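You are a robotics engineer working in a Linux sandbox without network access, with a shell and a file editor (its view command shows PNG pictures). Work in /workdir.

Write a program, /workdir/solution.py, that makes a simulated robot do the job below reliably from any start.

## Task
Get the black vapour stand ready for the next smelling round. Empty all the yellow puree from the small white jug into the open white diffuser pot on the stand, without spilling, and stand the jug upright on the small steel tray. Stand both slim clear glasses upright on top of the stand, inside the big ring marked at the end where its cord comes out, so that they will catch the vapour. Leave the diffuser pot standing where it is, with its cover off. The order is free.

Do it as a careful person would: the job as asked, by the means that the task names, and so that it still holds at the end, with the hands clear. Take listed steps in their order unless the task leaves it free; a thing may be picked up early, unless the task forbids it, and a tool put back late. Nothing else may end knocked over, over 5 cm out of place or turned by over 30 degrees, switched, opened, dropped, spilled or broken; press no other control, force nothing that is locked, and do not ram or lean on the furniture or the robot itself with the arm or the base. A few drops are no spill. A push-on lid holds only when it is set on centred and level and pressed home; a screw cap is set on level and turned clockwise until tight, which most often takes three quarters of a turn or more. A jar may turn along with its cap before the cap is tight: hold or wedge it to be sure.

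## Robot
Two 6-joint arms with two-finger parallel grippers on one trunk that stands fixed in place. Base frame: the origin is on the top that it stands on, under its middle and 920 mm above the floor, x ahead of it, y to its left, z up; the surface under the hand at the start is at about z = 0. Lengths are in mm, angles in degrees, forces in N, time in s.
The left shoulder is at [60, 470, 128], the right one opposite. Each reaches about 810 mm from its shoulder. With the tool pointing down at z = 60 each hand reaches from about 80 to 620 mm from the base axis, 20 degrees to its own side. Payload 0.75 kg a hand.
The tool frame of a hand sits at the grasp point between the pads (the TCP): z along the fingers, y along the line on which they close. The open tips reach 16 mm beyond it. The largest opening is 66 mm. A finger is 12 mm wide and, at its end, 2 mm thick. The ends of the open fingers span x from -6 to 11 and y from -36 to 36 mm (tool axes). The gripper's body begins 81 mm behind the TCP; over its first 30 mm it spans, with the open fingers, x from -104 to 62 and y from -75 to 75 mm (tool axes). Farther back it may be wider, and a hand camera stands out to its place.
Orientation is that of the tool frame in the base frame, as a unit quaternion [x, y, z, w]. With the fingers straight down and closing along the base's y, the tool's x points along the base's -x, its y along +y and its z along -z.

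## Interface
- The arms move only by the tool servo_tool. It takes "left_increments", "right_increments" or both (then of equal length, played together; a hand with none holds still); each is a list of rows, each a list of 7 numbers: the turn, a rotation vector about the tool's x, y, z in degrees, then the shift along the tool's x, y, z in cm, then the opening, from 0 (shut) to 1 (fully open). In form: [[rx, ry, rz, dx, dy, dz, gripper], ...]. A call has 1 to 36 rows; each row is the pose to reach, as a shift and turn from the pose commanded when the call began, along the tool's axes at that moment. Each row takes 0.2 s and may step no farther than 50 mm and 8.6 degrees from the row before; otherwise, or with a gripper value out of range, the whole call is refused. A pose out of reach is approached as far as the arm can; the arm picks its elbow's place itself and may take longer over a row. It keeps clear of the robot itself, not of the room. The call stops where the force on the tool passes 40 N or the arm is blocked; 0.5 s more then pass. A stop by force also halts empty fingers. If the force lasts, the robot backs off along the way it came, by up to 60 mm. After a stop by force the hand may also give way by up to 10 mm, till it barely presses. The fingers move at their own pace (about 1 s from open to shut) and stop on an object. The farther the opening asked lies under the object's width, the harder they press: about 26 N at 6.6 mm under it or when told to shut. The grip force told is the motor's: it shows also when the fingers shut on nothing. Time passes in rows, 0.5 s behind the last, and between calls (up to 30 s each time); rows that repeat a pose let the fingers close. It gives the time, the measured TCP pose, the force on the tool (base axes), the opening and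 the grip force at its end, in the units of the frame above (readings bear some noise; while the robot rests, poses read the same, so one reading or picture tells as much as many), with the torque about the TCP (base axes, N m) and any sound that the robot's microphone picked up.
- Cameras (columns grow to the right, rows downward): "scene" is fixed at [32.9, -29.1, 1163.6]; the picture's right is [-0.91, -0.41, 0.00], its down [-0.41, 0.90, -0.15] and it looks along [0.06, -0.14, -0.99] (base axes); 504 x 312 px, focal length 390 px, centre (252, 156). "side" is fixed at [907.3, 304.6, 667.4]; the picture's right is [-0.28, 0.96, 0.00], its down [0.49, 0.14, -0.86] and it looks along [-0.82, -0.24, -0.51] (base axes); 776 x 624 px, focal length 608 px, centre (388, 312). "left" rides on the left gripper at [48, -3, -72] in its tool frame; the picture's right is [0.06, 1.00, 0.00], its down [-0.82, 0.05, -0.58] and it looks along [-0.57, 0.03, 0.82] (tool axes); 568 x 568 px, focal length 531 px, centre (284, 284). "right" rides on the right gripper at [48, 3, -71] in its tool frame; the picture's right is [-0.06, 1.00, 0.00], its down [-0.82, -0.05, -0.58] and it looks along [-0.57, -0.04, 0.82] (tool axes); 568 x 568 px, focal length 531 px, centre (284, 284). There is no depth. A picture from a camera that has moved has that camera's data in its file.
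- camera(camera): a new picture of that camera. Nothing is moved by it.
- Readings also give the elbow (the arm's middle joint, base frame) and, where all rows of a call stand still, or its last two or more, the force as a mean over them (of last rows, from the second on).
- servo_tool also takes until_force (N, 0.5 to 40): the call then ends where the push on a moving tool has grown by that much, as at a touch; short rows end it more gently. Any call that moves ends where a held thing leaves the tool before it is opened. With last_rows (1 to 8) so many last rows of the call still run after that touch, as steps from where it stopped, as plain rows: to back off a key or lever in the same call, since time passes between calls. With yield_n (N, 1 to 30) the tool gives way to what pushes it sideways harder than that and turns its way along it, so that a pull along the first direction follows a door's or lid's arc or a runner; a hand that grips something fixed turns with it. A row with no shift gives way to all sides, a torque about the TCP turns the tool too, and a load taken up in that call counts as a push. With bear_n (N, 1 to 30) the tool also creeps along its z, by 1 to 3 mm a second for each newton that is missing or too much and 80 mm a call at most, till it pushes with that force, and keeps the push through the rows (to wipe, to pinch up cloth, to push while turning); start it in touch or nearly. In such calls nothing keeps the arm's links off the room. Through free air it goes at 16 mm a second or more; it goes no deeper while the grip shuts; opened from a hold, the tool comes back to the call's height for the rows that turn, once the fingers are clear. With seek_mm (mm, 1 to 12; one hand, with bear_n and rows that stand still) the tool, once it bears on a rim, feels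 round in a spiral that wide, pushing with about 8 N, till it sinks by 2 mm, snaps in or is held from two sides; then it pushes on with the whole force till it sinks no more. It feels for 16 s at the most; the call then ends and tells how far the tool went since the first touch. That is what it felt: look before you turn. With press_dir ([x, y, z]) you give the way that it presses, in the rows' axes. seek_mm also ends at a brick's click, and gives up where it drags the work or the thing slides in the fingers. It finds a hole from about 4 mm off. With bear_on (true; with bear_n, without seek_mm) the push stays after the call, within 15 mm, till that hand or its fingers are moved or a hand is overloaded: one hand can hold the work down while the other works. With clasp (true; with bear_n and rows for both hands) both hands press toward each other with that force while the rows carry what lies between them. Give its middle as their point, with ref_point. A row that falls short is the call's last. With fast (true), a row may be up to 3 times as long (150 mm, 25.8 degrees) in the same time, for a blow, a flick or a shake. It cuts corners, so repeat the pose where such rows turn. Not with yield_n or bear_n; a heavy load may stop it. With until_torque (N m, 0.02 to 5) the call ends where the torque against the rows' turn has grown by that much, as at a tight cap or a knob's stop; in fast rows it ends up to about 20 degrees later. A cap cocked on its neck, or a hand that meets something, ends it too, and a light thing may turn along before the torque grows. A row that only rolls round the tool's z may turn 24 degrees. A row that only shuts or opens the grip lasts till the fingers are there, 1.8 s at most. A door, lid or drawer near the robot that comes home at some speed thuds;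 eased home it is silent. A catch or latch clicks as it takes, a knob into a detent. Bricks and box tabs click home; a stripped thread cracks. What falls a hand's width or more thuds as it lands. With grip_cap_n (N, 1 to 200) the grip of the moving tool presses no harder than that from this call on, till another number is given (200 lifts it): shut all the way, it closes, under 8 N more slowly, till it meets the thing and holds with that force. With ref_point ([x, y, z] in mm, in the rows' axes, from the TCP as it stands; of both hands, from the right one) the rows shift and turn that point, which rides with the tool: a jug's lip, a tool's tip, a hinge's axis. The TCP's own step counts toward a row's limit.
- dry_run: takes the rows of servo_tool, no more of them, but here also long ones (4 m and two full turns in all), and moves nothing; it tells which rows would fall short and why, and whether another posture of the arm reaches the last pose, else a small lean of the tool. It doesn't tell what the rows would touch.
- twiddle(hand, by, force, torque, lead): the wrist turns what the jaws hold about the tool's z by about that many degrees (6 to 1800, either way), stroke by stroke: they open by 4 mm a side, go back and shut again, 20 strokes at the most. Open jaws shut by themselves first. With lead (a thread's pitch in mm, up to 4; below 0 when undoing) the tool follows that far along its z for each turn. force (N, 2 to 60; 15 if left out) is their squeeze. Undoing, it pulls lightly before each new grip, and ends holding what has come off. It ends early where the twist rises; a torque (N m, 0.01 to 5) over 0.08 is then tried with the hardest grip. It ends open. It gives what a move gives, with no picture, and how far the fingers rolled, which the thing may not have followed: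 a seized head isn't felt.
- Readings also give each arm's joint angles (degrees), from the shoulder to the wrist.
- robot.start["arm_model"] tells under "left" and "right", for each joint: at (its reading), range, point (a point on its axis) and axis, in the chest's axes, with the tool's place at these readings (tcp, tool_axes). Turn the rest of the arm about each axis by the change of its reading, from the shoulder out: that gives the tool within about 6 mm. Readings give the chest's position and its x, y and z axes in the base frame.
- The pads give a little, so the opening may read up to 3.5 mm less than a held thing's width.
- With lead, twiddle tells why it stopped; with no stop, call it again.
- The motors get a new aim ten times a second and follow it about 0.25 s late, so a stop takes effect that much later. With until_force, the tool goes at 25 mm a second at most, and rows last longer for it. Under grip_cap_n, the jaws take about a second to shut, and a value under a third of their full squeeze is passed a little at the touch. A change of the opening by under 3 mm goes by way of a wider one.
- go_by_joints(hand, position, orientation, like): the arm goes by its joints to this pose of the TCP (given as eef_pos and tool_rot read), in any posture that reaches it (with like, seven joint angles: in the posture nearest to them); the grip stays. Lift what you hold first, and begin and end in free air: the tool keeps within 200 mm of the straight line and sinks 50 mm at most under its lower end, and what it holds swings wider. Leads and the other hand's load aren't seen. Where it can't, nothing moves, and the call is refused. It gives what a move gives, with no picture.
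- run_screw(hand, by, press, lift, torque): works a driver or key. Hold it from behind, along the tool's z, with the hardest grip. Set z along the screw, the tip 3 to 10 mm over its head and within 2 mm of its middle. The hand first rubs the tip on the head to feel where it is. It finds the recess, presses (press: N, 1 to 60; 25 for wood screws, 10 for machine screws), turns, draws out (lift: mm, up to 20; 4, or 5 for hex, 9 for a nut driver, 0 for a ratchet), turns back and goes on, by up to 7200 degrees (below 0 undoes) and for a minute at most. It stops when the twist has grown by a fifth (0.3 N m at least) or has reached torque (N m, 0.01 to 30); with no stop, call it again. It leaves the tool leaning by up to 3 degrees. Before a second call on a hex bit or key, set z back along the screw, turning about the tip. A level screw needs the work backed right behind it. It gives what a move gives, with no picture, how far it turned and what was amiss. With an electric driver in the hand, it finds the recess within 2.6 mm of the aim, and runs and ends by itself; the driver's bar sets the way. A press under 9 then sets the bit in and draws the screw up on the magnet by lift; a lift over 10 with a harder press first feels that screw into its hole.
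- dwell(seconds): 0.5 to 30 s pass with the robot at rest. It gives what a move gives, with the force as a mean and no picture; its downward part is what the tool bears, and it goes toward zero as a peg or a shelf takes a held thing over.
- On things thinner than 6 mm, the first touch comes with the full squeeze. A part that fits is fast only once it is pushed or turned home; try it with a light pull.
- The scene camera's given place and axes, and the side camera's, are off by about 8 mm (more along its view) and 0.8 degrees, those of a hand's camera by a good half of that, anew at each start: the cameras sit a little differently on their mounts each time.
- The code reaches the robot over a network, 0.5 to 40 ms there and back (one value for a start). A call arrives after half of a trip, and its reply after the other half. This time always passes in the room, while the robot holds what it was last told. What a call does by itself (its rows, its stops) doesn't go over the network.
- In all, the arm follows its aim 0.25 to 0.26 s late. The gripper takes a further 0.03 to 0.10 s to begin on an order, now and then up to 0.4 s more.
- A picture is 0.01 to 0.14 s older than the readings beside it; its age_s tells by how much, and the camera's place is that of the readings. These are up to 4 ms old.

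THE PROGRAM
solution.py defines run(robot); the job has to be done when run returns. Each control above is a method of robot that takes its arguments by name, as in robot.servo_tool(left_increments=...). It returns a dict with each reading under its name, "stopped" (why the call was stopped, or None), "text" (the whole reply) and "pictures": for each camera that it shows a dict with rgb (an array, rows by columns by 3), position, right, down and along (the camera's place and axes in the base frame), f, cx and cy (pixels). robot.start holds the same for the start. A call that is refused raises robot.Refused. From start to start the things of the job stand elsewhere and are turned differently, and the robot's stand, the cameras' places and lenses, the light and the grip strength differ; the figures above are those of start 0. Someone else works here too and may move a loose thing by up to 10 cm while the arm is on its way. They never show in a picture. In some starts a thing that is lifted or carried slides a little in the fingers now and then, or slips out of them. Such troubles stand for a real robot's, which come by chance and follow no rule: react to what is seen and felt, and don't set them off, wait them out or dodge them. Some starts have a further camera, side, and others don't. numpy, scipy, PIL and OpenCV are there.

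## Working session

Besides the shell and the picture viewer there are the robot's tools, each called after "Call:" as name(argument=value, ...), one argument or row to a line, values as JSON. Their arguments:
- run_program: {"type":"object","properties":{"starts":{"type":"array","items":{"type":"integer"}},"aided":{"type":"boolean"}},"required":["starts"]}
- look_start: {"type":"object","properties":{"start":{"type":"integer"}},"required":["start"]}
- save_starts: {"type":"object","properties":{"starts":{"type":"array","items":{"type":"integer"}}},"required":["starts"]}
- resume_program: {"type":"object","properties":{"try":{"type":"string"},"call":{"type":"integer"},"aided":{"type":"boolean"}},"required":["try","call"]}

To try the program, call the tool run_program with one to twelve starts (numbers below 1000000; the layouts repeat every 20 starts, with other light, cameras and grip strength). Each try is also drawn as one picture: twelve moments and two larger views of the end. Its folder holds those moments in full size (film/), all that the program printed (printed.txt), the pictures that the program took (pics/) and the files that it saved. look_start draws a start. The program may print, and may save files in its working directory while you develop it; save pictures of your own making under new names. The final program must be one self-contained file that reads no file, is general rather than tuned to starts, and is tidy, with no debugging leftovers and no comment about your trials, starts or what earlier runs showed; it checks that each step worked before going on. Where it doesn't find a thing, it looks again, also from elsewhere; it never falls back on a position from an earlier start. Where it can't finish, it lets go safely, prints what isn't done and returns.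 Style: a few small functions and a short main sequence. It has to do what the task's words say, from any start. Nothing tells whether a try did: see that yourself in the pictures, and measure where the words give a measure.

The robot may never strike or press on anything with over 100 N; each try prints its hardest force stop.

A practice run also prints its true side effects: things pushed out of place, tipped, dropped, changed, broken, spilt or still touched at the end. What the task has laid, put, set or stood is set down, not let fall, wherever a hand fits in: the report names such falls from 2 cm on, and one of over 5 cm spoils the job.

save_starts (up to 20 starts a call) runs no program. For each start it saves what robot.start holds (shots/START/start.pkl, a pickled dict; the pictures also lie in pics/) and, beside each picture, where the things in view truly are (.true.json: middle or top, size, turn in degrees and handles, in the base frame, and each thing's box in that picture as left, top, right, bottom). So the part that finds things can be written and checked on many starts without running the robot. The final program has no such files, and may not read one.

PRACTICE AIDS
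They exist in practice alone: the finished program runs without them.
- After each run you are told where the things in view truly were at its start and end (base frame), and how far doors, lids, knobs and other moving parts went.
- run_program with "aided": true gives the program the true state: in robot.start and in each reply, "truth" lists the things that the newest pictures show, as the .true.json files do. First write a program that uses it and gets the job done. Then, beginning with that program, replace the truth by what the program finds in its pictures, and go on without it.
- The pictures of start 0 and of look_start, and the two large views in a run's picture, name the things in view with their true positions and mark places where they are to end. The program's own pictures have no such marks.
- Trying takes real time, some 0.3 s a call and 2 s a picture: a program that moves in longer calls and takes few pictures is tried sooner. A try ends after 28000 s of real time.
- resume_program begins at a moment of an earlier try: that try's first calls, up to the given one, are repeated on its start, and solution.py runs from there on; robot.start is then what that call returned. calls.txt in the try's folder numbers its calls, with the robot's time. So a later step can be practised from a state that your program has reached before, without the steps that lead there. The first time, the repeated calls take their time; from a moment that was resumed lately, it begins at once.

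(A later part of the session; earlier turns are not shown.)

View /workdir/v/ov.png

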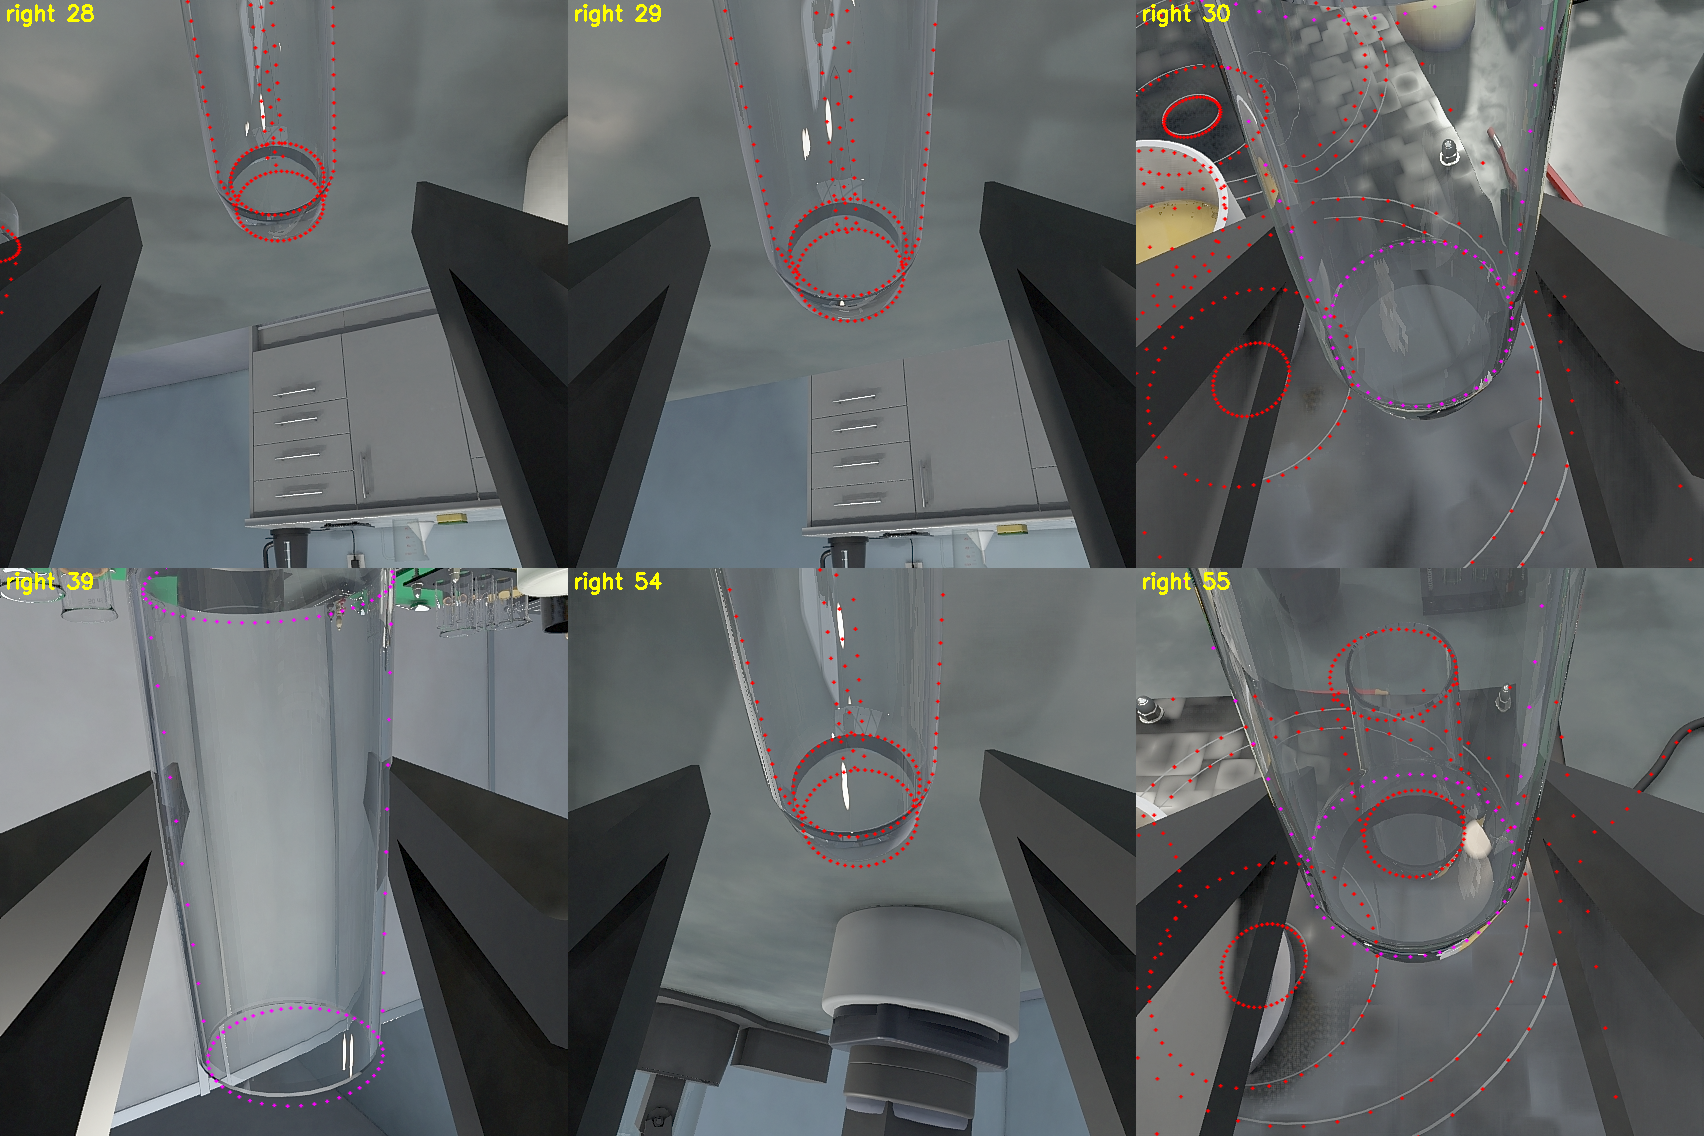

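```bash
cd /workdir && ls -la && cat build.sh && wc -l p*.py && ls old | tail -30
```

```text
total 14416
drwxr-xr-x   9 agent agent    4096 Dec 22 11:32 .
drwxr-xr-x  22 root  root     4096 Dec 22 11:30 ..
-rw-r--r--   1 agent agent    3082 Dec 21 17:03 C.pkl
-rw-r--r--   1 agent agent     925 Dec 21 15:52 V.pkl
drwxr-xr-x   2 agent agent    4096 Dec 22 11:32 __pycache__
-rw-r--r--   1 agent agent 1293081 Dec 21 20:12 base.pkl
-rwxr-xr-x   1 agent agent     310 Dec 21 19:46 brief.sh
-rwxr-xr-x   1 agent agent     432 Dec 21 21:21 build.sh
-rw-r--r--   1 agent agent    1593 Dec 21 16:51 cal5.py
-rw-r--r--   1 agent agent    2802 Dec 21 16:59 cal6.py
-rw-r--r--   1 agent agent    4001 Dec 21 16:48 calib.py
-rw-r--r--   1 agent agent    5135 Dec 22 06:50 dbg.py
-rw-r--r--   1 agent agent    1509 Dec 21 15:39 dev.py
-rw-r--r--   1 agent agent     639 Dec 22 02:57 emul.py
-rw-r--r--   1 agent agent    1216 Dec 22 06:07 emul2.py
-rw-r--r--   1 agent agent    1907 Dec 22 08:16 emul3.py
-rw-r--r--   1 agent agent     522 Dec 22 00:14 endv.py
-rw-r--r--   1 agent agent    3948 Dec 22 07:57 fake.py
-rw-r--r--   1 agent agent   10847 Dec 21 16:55 ff.pkl
-rw-r--r--   1 agent agent     899 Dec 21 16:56 fing2.py
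-rw-r--r--   1 agent agent     256 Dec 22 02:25 g212.npy
-rw-r--r--   1 agent agent     256 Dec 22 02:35 g212b.npy
-rw-r--r--   1 agent agent    1809 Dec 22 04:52 gather.py
-rw-r--r--   1 agent agent   80524 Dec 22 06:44 glance_res.pkl
-rw-r--r--   1 agent agent     994 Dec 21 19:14 gset.py
-rw-r--r--   1 agent agent     376 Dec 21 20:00 guard.npy
-rw-r--r--   1 agent agent 9494644 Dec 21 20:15 heldglass.pkl
-rw-r--r--   1 agent agent    2574 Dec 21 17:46 hfit.py
-rw-r--r--   1 agent agent    2040 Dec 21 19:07 inhand.py
-rw-r--r--   1 agent agent    1012 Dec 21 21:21 ji.txt
-rw-r--r--   1 agent agent    1467 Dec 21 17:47 jt.py
-rw-r--r--   1 agent agent    1508 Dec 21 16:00 lay.py
-rwxr-xr-x   1 agent agent     324 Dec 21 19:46 lg.sh
-rw-r--r--   1 agent agent    1953 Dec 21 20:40 ly.txt
-rw-r--r--   1 agent agent 1719091 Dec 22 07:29 lyfeat.pkl
-rw-r--r--   1 agent agent  173773 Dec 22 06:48 lying_res.pkl
-rw-r--r--   1 agent agent    1499 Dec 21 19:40 mkres.py
-rw-r--r--   1 agent agent    2114 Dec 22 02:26 mkres2.py
-rw-r--r--   1 agent agent     851 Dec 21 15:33 mont.py
-rw-r--r--   1 agent agent    1846 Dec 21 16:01 mot.py
-rw-r--r--   1 agent agent     770 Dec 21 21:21 moved.py
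-rw-r--r--   1 agent agent 1114450 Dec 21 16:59 obs.pkl
drwxr-xr-x   2 agent agent    4096 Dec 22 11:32 old
-rw-r--r--   1 agent agent    2622 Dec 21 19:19 ov.py
-rw-r--r--   1 agent agent    4379 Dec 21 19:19 p1_geometry.py
-rw-r--r--   1 agent agent    5846 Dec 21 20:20 p2_room.py
-rw-r--r--   1 agent agent   19080 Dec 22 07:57 p3_vision.py
-rw-r--r--   1 agent agent    9011 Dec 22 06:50 p4_arm.py
-rw-r--r--   1 agent agent   29050 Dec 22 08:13 p5_job.py
drwxr-xr-x   2 agent agent    4096 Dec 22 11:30 pics
-rw-r--r--   1 agent agent    5972 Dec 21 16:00 plan.py
-rw-r--r--   1 agent agent     419 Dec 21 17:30 prof.py
-rw-r--r--   1 agent agent    2955 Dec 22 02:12 rebuild.py
drwxr-xr-x 145 agent agent    4096 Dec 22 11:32 runs
drwxr-xr-x  62 agent agent    4096 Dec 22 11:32 shots
-rw-r--r--   1 agent agent   67366 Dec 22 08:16 sol.py
-rw-r--r--   1 agent agent   74408 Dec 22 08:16 solution.py
drwxr-xr-x   3 agent agent    4096 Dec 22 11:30 start0
-rw-r--r--   1 agent agent     184 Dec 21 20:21 sub.py
-rw-r--r--   1 agent agent     669 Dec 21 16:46 t1.py
-rw-r--r--   1 agent agent     635 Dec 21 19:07 t10.py
-rw-r--r--   1 agent agent     827 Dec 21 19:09 t11.py
-rw-r--r--   1 agent agent    1208 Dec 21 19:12 t12.py
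-rw-r--r--   1 agent agent    1475 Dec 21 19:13 t13.py
-rw-r--r--   1 agent agent    1267 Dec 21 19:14 t14.py
-rw-r--r--   1 agent agent     920 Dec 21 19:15 t15.py
-rw-r--r--   1 agent agent     888 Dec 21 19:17 t16.py
-rw-r--r--   1 agent agent    1069 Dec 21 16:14 t2.py
-rw-r--r--   1 agent agent    1141 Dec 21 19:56 t20.py
-rw-r--r--   1 agent agent    1733 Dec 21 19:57 t21.py
-rw-r--r--   1 agent agent    1523 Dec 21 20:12 t22.py
-rw-r--r--   1 agent agent    1299 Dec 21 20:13 t23.py
-rw-r--r--   1 agent agent    1891 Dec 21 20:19 t24.py
-rw-r--r--   1 agent agent     963 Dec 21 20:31 t25.py
-rw-r--r--   1 agent agent     947 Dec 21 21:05 t26.py
-rw-r--r--   1 agent agent     372 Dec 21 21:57 t27.py
-rw-r--r--   1 agent agent    1317 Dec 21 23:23 t28.py
-rw-r--r--   1 agent agent    1323 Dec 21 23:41 t29.py
-rw-r--r--   1 agent agent    1786 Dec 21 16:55 t3.py
-rw-r--r--   1 agent agent    1157 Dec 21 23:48 t30.py
-rw-r--r--   1 agent agent     780 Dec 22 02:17 t31.py
-rw-r--r--   1 agent agent    1480 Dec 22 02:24 t32.py
-rw-r--r--   1 agent agent    1428 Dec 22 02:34 t33.py
-rw-r--r--   1 agent agent    2340 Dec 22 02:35 t34.py
-rw-r--r--   1 agent agent     661 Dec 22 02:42 t35.py
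-rw-r--r--   1 agent agent    1475 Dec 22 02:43 t36.py
-rw-r--r--   1 agent agent    1662 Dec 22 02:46 t37.py
-rw-r--r--   1 agent agent    1682 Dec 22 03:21 t38.py
-rw-r--r--   1 agent agent    1540 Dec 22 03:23 t39.py
-rw-r--r--   1 agent agent    1433 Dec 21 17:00 t4.py
-rw-r--r--   1 agent agent     648 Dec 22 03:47 t40.py
-rw-r--r--   1 agent agent    1434 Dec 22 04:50 t41.py
-rw-r--r--   1 agent agent    1179 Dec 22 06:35 t42.py
-rw-r--r--   1 agent agent    1243 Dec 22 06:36 t43.py
-rw-r--r--   1 agent agent    1064 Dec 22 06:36 t44.py
-rw-r--r--   1 agent agent     980 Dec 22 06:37 t45.py
-rw-r--r--   1 agent agent    1128 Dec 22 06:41 t46.py
-rw-r--r--   1 agent agent     727 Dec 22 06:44 t47.py
-rw-r--r--   1 agent agent     750 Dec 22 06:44 t48.py
-rw-r--r--   1 agent agent    1627 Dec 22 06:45 t49.py
-rw-r--r--   1 agent agent    1837 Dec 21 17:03 t5.py
-rw-r--r--   1 agent agent     908 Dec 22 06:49 t50.py
-rw-r--r--   1 agent agent     918 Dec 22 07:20 t51.py
-rw-r--r--   1 agent agent     640 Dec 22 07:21 t52.py
-rw-r--r--   1 agent agent    2009 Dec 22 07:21 t53.py
-rw-r--r--   1 agent agent    1551 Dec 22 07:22 t54.py
-rw-r--r--   1 agent agent    3184 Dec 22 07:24 t55.py
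-rw-r--r--   1 agent agent    1467 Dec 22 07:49 t56.py
-rw-r--r--   1 agent agent    1067 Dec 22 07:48 t57.py
-rw-r--r--   1 agent agent     708 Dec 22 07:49 t58.py
-rw-r--r--   1 agent agent  166038 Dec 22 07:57 t59.pkl
-rw-r--r--   1 agent agent    2054 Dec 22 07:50 t59.py
-rw-r--r--   1 agent agent     849 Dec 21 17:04 t6.py
-rw-r--r--   1 agent agent    2034 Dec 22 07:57 t60.py
-rw-r--r--   1 agent agent    1292 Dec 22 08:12 t61.py
-rw-r--r--   1 agent agent    2482 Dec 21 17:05 t7.py
-rw-r--r--   1 agent agent    1297 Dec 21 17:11 t8.py
-rw-r--r--   1 agent agent     667 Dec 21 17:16 t9.py
drwxr-xr-x   2 agent agent    4096 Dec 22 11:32 v
-rw-r--r--   1 agent agent   10213 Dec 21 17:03 vis.py
-rw-r--r--   1 agent agent    2011 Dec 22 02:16 wide.py
-rw-r--r--   1 agent agent      65 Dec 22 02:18 x1.py
-rw-r--r--   1 agent agent     333 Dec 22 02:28 x2.py
-rw-r--r--   1 agent agent     933 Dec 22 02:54 x3.py
#!/bin/bash
cd /workdir
cat p1_geometry.py p2_room.py p3_vision.py p4_arm.py p5_job.py > sol.py
if [ "$1" = final ]; then cp sol.py solution.py; else cat sol.py dbg.py > solution.py; fi
if [ "$1" = noside ]; then cat >> solution.py <<'EOT'
_run2 = run
def run(robot):
    robot.start['pictures'].pop('side', None); _run2(robot)
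EOT
fi
if [ -n "$2" ]; then cat $2 >> solution.py; fi
python3 -m py_compile solution.py && wc -l sol.py
  115 p1_geometry.py
  111 p2_room.py
  310 p3_vision.py
  191 p4_arm.py
  641 p5_job.py
  107 plan.py
    9 prof.py
 1484 total
p1_v11.py
p1_v14.py
p2_room_v12.py
p2_room_v13.py
p2_room_v15.py
p2_v11.py
p2_v14.py
p3_v10.py
p3_v11.py
p3_v14.py
p3_vision_v12.py
p3_vision_v13.py
p3_vision_v15.py
p4_arm_v12.py
p4_arm_v13.py
p4_arm_v15.py
p4_v10.py
p4_v11.py
p4_v14.py
p5_job_v12.py
p5_job_v13.py
p5_job_v15.py
p5_v10.py
p5_v11.py
p5_v14.py
show.py
sol007.py
solution_v13_final.py
solution_v14_final.py
solution_v15_final.py
```

```bash
cd /workdir && cp old/solution_v15_final.py solution.py && for i in p1_geometry p2_room p3_vision p4_arm p5_job; do cp $i.py old/${i}_v16a.py; done; cat p1_geometry.py p2_room.py p4_arm.py
```

```text
"""Empty the jug into the diffuser pot, stand it on the tray, and stand both glasses in the ring at the cord's end.

Poses are 4 x 4 matrices in the base frame, in mm and degrees; a thing's frame has its origin under its middle.
"""
from itertools import product

import cv2
import numpy as np
from numpy.linalg import inv, norm
from scipy.sparse.csgraph import dijkstra
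from scipy.spatial.transform import Rotation


class Trouble(Exception):
    """A step did not go as it should."""


# ---------------------------------------------------------------- poses and kinematics

SHOULDER = {'right': np.array([60., -470, 128]), 'left': np.array([60., 470, 128])}
MIRROR = {'right': 1, 'left': -1}
UPPER_ARM, FOREARM, HAND = np.array([60., 0, 300]), 300., 199.8
LOWEST, HIGHEST = np.array([-175., -104, 19, -175, -105, -175]), np.array([175., 70, 178, 175, 126, 175])
PARKED = np.array([0., -19, 91, 0, 109, 0])


def shift(x=0., y=0., z=0.):
    x, y, z = np.broadcast_arrays(x, y, z)
    pose = np.tile(np.eye(4), x.shape + (1, 1))
    pose[..., :3, 3] = np.stack([x, y, z], -1)
    return pose


def turn(axis, degrees):
    angle, (i, j) = np.radians(degrees), {'x': (1, 2), 'y': (2, 0), 'z': (0, 1)}[axis]
    pose = np.tile(np.eye(4), np.shape(angle) + (1, 1))
    pose[..., i, i] = pose[..., j, j] = np.cos(angle)
    pose[..., j, i], pose[..., i, j] = np.sin(angle), -np.sin(angle)
    return pose


def nudge(x):
    """The pose for a shift and a rotation vector."""
    pose = shift(*np.moveaxis(x[..., :3], -1, 0))
    pose[..., :3, :3] = Rotation.from_rotvec(x[..., 3:].reshape(-1, 3), True).as_matrix().reshape(x.shape[:-1] + (3, 3))
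    return pose


def difference(a, b):
    """The nudge that leads from pose a to pose b, in the axes of a."""
    step = inv(a) @ b
    return np.concatenate([step[..., :3, 3], Rotation.from_matrix(step[..., :3, :3]).as_rotvec(True)], -1)


def line(a, b, mm=12.):
    step = difference(a, b)
    count = int(max(norm(step[:3]) / mm, norm(step[3:]) / 5)) + 1
    return a @ nudge(np.outer(np.arange(1, count + 1) / count, step))


def aim(azimuth, pitch):
    """The tool pointing toward azimuth and down by pitch, its fingers closing level."""
    return turn('z', azimuth) @ turn('y', 90. + pitch)


def apply(pose, points):
    return points @ np.swapaxes(pose[..., :3, :3], -1, -2) + pose[..., None, :3, 3]


def apart(a, b):
    return norm(a[..., :3, 3] - b[..., :3, 3], axis=-1)


def heading(pose):
    return np.degrees(np.arctan2(pose[1, 0], pose[0, 0]))


def grid(*axes):
    return np.stack(np.meshgrid(*axes, indexing='ij'), -1).reshape(-1, len(axes)).astype(float)


def around(pose, reach, step):
    """Points in a level disc about the pose."""
    steps = np.arange(-(reach // step), reach // step + 1) * step
    points = grid(steps, steps, [0])
    return points[norm(points, axis=1) <= reach] + pose[:3, 3]


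def links(hand, q):
    """The poses of the forearm and the tool."""
    q = np.moveaxis(q, -1, 0)
    waist, twist, roll = (turn('z', MIRROR[hand] * q[k]) for k in (0, 3, 5))
    forearm = shift(*SHOULDER[hand]) @ waist @ turn('y', q[1]) @ shift(*UPPER_ARM) @ turn('y', q[2])
    return forearm, forearm @ shift(z=FOREARM) @ twist @ turn('y', q[4]) @ roll @ shift(z=HAND)


def forward(hand, q):
    return links(hand, q)[1]


def inverse(hand, tool, bend):
    """Joint angles for the tool pose, with the wrist bent to the side `bend`; nan where out of reach."""
    wrist = tool[..., :3, 3] - HAND * tool[..., :3, 2] - SHOULDER[hand]
    upper, far, kink = norm(UPPER_ARM), norm(wrist, axis=-1), np.arctan2(UPPER_ARM[0], UPPER_ARM[2])
    with np.errstate(invalid='ignore'):
        elbow = np.arccos((far ** 2 - upper ** 2 - FOREARM ** 2) / (2 * upper * FOREARM)) + kink
        lean = np.arccos((far ** 2 + upper ** 2 - FOREARM ** 2) / (2 * upper * far))
    shoulder, waist = np.arccos(wrist[..., 2] / far) - lean - kink, np.arctan2(wrist[..., 1], wrist[..., 0])
    rest = turn('y', -np.degrees(shoulder + elbow)) @ turn('z', -np.degrees(waist)) @ tool
    twist = np.arctan2(bend * rest[..., 1, 2], bend * rest[..., 0, 2])
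    roll = np.arctan2(bend * rest[..., 2, 1], -bend * rest[..., 2, 0])
    wrist_bend, mirror = bend * np.arccos(rest[..., 2, 2].clip(-1, 1)), MIRROR[hand]
    return np.degrees(np.stack([mirror * waist, shoulder, elbow, mirror * twist, wrist_bend, mirror * roll], -1))


# ---------------------------------------------------------------- free space

PLATE, TRAY_FLOOR, POT_RIM, RING = 75., 4., 153., shift(107., 0., 75.)
CLUTTER = 115.  # nothing that stands on the table is taller

# Upright rounded boxes in a thing's frame: x, y, half length, half width, rounding, height.
SOLIDS = {
    'robot': [(0, 0, 0, 0, 52, 48), (0, 0, 0, 0, 36, 110)] + [solid for y in (-470, 470) for solid in (
        (60, y, 0, 0, 68, 150), (60, y, 0, 0, 108, 22), (-70, y, 55, 40, 0, 65))],
    'stand': [(0, 0, 216, 110, 0, PLATE), (0, -112, 110, 0, 12, 45)] + [
        (x, y, 0, 0, 8, 88) for x in (-204, 12, 204) for y in (-99, 99)] + [
        (0, 1235, 2000, 1000, 0, CLUTTER), (-1450, 0, 1000, 2000, 0, CLUTTER), (1610, 0, 1000, 2000, 0, CLUTTER),
        (-200, 200, 30, 20, 50, CLUTTER)],
    'pot': [(0, 0, 0, 0, 37, 78), (0, 0, 0, 0, 42, 9)],
    'tray': [(0, 0, 58, 53, 12, 14)],
    'jug': [(0, 0, 0, 0, 39, 100), (-55, 0, 15, 0, 7, 94)],
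    'glass': [(0, 0, 0, 0, 20, 98)],
}
POLE = [((0, 0, 90), (-150, 0, 570), 21), ((-110, -40, 670), (-110, 40, 670), 75)]
FEET = [((89, y, 21), (-116, y, -4), 117) for y in (-470, 470)]  # the robot keeps its hands this far off the arms' feet
# Balls that fill a carried thing: x, y, z, radius.
BALLS = {'jug': np.array([(0, 0, 37, 39), (0, 0, 72, 33), (28, 0, 88, 13), (-52, 0, 55, 28)], float),
         'glass': np.array([(0, 0, 20, 20), (0, 0, 48, 19), (0, 0, 80, 18)], float)}


def kind_of(name):
    return name.split()[-1]


def hand_balls(gap):
    balls = [(-80, 0, -108, 33), (-45, 0, -115, 20), (48, 0, -77, 16), (0, 0, -130, 36), (0, 0, -165, 38), (0, 0, -200, 38)]
    for side in (-1, 1):
        balls += [(3, side * (gap / 2 + 2), 9, 8), (2, side * (gap / 2 + 5), -10, 13)]
        for x in (-1, 1):
            balls += [(10 * x, side * (gap / 2 + 10), -33, 14), (14 * x, side * (gap / 2 + 13), -58, 17),
                      (12 * x, side * 60, -92, 25), (12 * x, side * 20, -92, 25)]
    return np.array(balls, float)


def to_rod(points, a, b, radius):
    a, ab = np.asarray(a, float)[..., None, :], np.subtract(b, a)[..., None, :]
    along = (((points - a) * ab).sum(-1) / (ab * ab).sum(-1)).clip(0, 1)
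    return norm(points - a - along[..., None] * ab, axis=-1) - radius


def to_things(points, things, rods=POLE):
    """The distance of points from the given things and rods."""
    distance = np.min([to_rod(points, *rod) for rod in rods], 0)
    for name, pose in things.items():
        x, y, z = np.moveaxis(apply(inv(pose), points), -1, 0)
        for x0, y0, length, width, rounding, height in SOLIDS[kind_of(name)]:
            dx, dy = np.abs(x - x0) - length, np.abs(y - y0) - width
            side = np.hypot(dx.clip(0), dy.clip(0)) + np.minimum(np.maximum(dx, dy), 0) - rounding
            outside = np.hypot(side.clip(0), np.maximum(z - height, -z - 20).clip(0))
            distance = np.minimum(distance, outside + np.minimum(np.maximum(side, z - height), 0))
    return distance


def clearance(hand, q, things, rods, gap, load, floor=0., sag=0.):
    """The least room, in mm, that the arm and its load's balls have in each posture; a joint's end counts as a wall."""
    slack = 3 * (np.nan_to_num(np.minimum(q - LOWEST, HIGHEST - q).min(-1), nan=-99) - 3)
    usable, bare = slack > 0, hand_balls(gap)
    (forearm, tool), balls = links(hand, q[usable]), np.vstack([bare, load])
    points = np.concatenate([apply(tool, balls[:, :3]), apply(forearm, np.outer(np.arange(5) * 60, (0, 0, 1)))], 1)
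    room = np.minimum(to_things(points - (0, 0, sag), things, rods), points[..., 2] - floor) - np.r_[balls[:, 3], [35] * 5]
    front, elbow = np.flatnonzero(balls[:, 2] > -120), forearm[:, :3, 3]
    own = np.minimum(to_rod(points[:, front], SHOULDER[hand], elbow, 27),
                     to_rod(points[:, front], elbow, elbow + 230 * forearm[:, :3, 2], 17)) - balls[front, 3]
    feet = to_things(points[:, :len(bare)], {}, FEET) - bare[:, 3]
    slack[usable] = np.min([slack[usable], room.min(1), 1.5 * own.min(1), feet.min(1)], 0)
    return slack


def between(a, b, degrees):
    count = int(np.abs(b - a).max() / degrees) + 1
    return a + np.outer(np.arange(1, count + 1) / count, b - a)


def route(hand, start, goal, room, margin, random):
    """Postures that lead from start to goal with room all the way, from a lazily checked road map."""
    ends, mix = np.array([start, goal]), random.random((600, 1))
    near_ends = room(ends) - 2

    def free(q):
        return room(q) > np.minimum(margin, (near_ends + np.abs(q[:, None] - ends).max(2)).min(1))

    if free(between(start, goal, 2)).all():
        return ends
    tools = forward(hand, ends)
    level = turn('z', random.normal(0, 50, 600)) @ tools[random.integers(2, size=600)]
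    level[:, :3, 3] = tools[0, :3, 3] + mix * (tools[1] - tools[0])[:3, 3] + random.normal((0, 0, 80), 110, (600, 3))
    nodes = random.permutation(np.vstack([inverse(hand, level, 1), inverse(hand, level, -1),
                                          start + mix * (goal - start) + random.normal(0, 25, (600, 6))]))
    nodes = np.vstack([ends, nodes[free(nodes) & (np.abs(nodes[:, 4]) > 12)][:160]])
    cost, checked = norm((nodes[:, None] - nodes) * (2, 2, 2, 1, 1, .6), axis=2) ** 1.3, set()
    for _ in range(500):
        before, path = dijkstra(cost, indices=1, return_predecessors=True)[1], [0]
        while path[-1] > 1 or path == [0]:
            path.append(before[path[-1]])
        if path[-1] < 0:
            break
        for a, b in set(zip(path, path[1:])) - checked:
            if free(between(nodes[a], nodes[b], 2)).all():
                checked.add((a, b))
            else:
                cost[a, b] = cost[b, a] = 0
        if checked.issuperset(zip(path, path[1:])):
            return nodes[path]
    raise Trouble(f'no free way for the {hand} arm')


# ---------------------------------------------------------------- moving the arms

STRETCHED = 30.  # the elbow's angle at which the soft arm is of no more use for fine work


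class Cell:
    """The robot, and what is known of the things about it."""

    def __init__(self, robot):
        self.robot, self.reading, self.random = robot, robot.start, np.random.default_rng(0)
        self.fixed = [camera for camera in ('scene', 'side') if camera in robot.start['pictures']]
        self.errors = {camera: np.zeros(12) for camera in (*self.fixed, *SHOULDER)}
        self.things, self.margin, self.overview = {'robot': np.eye(4)}, 50, None
        self.handled, self.fallen = set(), set()  # things that a hand has come near, and those that left it by falling
        self.arms = [Arm(self, hand) for hand in SHOULDER]

    def call(self, control, **arguments):
        try:
            self.reading = getattr(self.robot, control)(**arguments)
        except self.robot.Refused as refusal:
            raise Trouble(f'{control} was refused: {refusal}') from None
        return self.reading['stopped']

    def view(self, camera, motors=None):
        view = View(self.robot.camera(camera=camera)['pictures'][camera], camera, motors)
        view.pose = view.corrected(self.errors[camera])
        return view

    def without(self, *names):
        return {name: pose for name, pose in self.things.items() if name not in names}


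class Arm:
    """One arm. Its poses and joint angles are true ones: the joint offsets are taken off when it is commanded."""

    def __init__(self, cell, hand):
        self.cell, self.hand = cell, hand
        self.opening, self.held, self.errand = 1., None, None
        self.hold, self.grip, self.unsure = None, None, False  # the tool in its load's frame: as taken, and as last seen
        self.command, self.bias, self.shunned = self.told(), np.zeros(6), []

    def read(self, what):
        return self.cell.reading[f'{self.hand}_{what}']

    def motors(self):
        return np.delete(self.read('joint angles'), 2)

    def offsets(self):
        return self.cell.errors[self.hand][:6]

    def joints(self):
        return self.motors() + self.offsets()

    def told(self):
        return nudge(np.r_[self.read('eef_pos'), Rotation.from_quat(self.read('tool_rot')).as_rotvec(True)])

    def pose(self):
        return forward(self.hand, self.joints()) @ inv(forward(self.hand, self.motors())) @ self.told()

    def view(self):
        view = self.cell.view(self.hand, self.motors())
        finger = np.vstack([(36, 46, -50), *FINGER, (-24.4, 37.4, -65), (0, 90, -65)]) + (0, self.read('grip_width') / 2 - 33, 0)
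        for side in (-1, 1):
            view.ignore(apply(self.pose(), finger * (1, side, 1)))
        return view

    def other(self):
        return next(arm for arm in self.cell.arms if arm is not self)

    def room(self, q, gap=66., load=None, grip=None, without=(), other=PARKED, **margins):
        """The clearance in postures q, carrying the thing `load` by `grip`, with the other arm in posture `other`."""
        balls = BALLS[kind_of(load)] if load else np.empty((0, 4))
        if load:
            balls = np.c_[apply(inv(grip), balls[:, :3]), balls[:, 3]]
        forearm, tool = links(self.other().hand, other)
        wrist, palm = apply(tool, np.array([(0, 0, -HAND), (0, 0, -80)]))
        rods = POLE + [(SHOULDER[self.other().hand], forearm[:3, 3], 50), (forearm[:3, 3], wrist, 45), (wrist, palm, 110)]
        return clearance(self.hand, q, self.cell.without(load, *without), rods, gap, balls, **margins)

    def postures(self, paths, **room):
        """Joint angles along tool paths for both bends of the wrist, and the least room on each path."""
        q = np.stack([inverse(self.hand, paths, bend) for bend in (1, -1)])
        jerk = np.abs(np.diff(q, axis=-2)).max((-1, -2), initial=0)
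        steady = (jerk < 45) & (np.abs(q[..., 4]).min(-1) > 14) & ((q > LOWEST) & (q < HIGHEST)).all((-1, -2))
        for posture in self.shunned:
            steady &= np.abs(q - posture).max(-1).min(-1) > 10
        least = np.full(steady.shape, -99.)
        least[steady] = np.minimum(self.room(q[steady], **room), q[steady][..., 2] - STRETCHED).min(-1)
        return q, least

    def way_to(self, goal):
        """Postures that lead to the goal, with the load tilted no more than it must be."""
        def tilt(q):
            return np.degrees(np.arccos((forward(self.hand, q) @ inv(self.grip))[..., 2, 2].clip(-1, 1))) if self.held else 0

        def room(q):
            free = self.room(q, 66 * self.opening, self.held, self.grip, other=self.other().joints(), floor=CLUTTER, sag=16)
            return np.where(tilt(q) > max(30, tilt(start) + 15, tilt(goal) + 15), -99, free)

        start = self.joints()
        return route(self.hand, start, goal, room, self.cell.margin, self.cell.random)

    def travel(self, goal):
        """Go to a posture above everything that stands on the table, the other arm having made way."""
        if np.abs(goal - PARKED).max() > 0 and np.abs(self.other().joints() - PARKED).max() > 12:
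            self.other().travel(PARKED)
        self.go_along(self.way_to(goal))

    def go_along(self, path):
        for q in np.vstack([between(a, b, 40) for a, b in zip(path, path[1:])]):
            if abs(q[4]) > 6:
                self.swing(q - self.offsets())

    def swing(self, motors):
        """Turn the joints straight to these readings; by rows where the robot will not do it in one."""
        tool, self.bias = forward(self.hand, motors), np.zeros(6)
        try:
            stopped = self.cell.call('go_by_joints', hand=self.hand, position=tool[:3, 3].tolist(), like=np.insert(motors, 2, 0).tolist(),
                                     orientation=Rotation.from_matrix(tool[:3, :3]).as_quat().tolist())
        except Trouble:
            self.rows(np.vstack([line(self.command, self.told()), forward(self.hand, between(self.motors(), motors, 2))]))
        else:
            self.command = tool
            self.watch(stopped)
        if np.abs(self.motors() - motors).max() > 25:
            raise Trouble(f'the {self.hand} arm has not come to its posture')

    def balk(self, reason):
        """Give up the move, and keep later ones away from this posture."""
        self.shunned.append(self.joints())
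        raise Trouble(f'the {self.hand} hand {reason}')

    def watch(self, stopped):
        if stopped:
            self.command, self.bias = self.told(), np.zeros(6)
            self.balk(f'was stopped: {stopped}')

    def rows(self, commands, **options):
        for start in range(0, len(commands), 36):
            steps = difference(self.command, commands[start:start + 36])
            rows = np.c_[steps[:, 3:], steps[:, :3] / 10, np.full(len(steps), self.opening)]
            stopped = self.cell.call('servo_tool', **{f'{self.hand}_increments': rows.tolist()}, **options)
            self.command = commands[start:start + 36][-1]
            self.watch(stopped)

    def commands(self, poses):
        """What to command so that the soft arm gets to these poses."""
        commands = forward(self.hand, inverse(self.hand, poses, np.sign(self.joints()[4])) - self.offsets())
        if np.isnan(commands).any():
            raise Trouble(f'a place is out of the {self.hand} arm\'s reach')
        commands[..., :3, 3] += self.bias[:3]
        commands[..., :3, :3] = nudge(self.bias)[:3, :3] @ commands[..., :3, :3]
        return commands

    def follow(self, poses):
        commands = self.commands(poses)
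        self.rows(np.vstack([line(self.command, commands[0]), commands[1:]]))

    def slide(self, pose, mm=15.):
        self.rows(line(self.command, self.commands(pose), mm))

    def error(self, pose):
        """The shift and the turn, in base axes, from the tool to the pose."""
        return difference(self.pose(), pose).reshape(2, 3) @ self.pose()[:3, :3].T

    def settle(self, pose, within, rounds=5):
        """Lean the command against sag and friction till the tool is at the pose."""
        for _ in range(rounds):
            error = self.error(pose)
            if norm(error, axis=1).max() < within:
                return
            if error[0, 2] < -3 and self.read('wrist_force')[2] > 17:
                self.balk('has met something')
            self.bias = self.bias + .7 * error.ravel().clip(-15, 15)
            self.slide(pose)
        if norm(self.error(pose)[0]) > within + 6:
            self.balk('does not get to its place')

    def brace(self):
        """Raise the command till the hand begins to rise, so that it does not sink when it is drawn back."""
        start = self.told()[2, 3]
        for _ in range(10):
            if self.told()[2, 3] < start + 1.5:
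                self.rows(shift(z=4.) @ self.command[None])
        self.bias[2] = self.command[2, 3] - self.told()[2, 3]

    def jaws(self, opening):
        self.opening = opening
        self.rows(np.stack([self.command] * 3))
```

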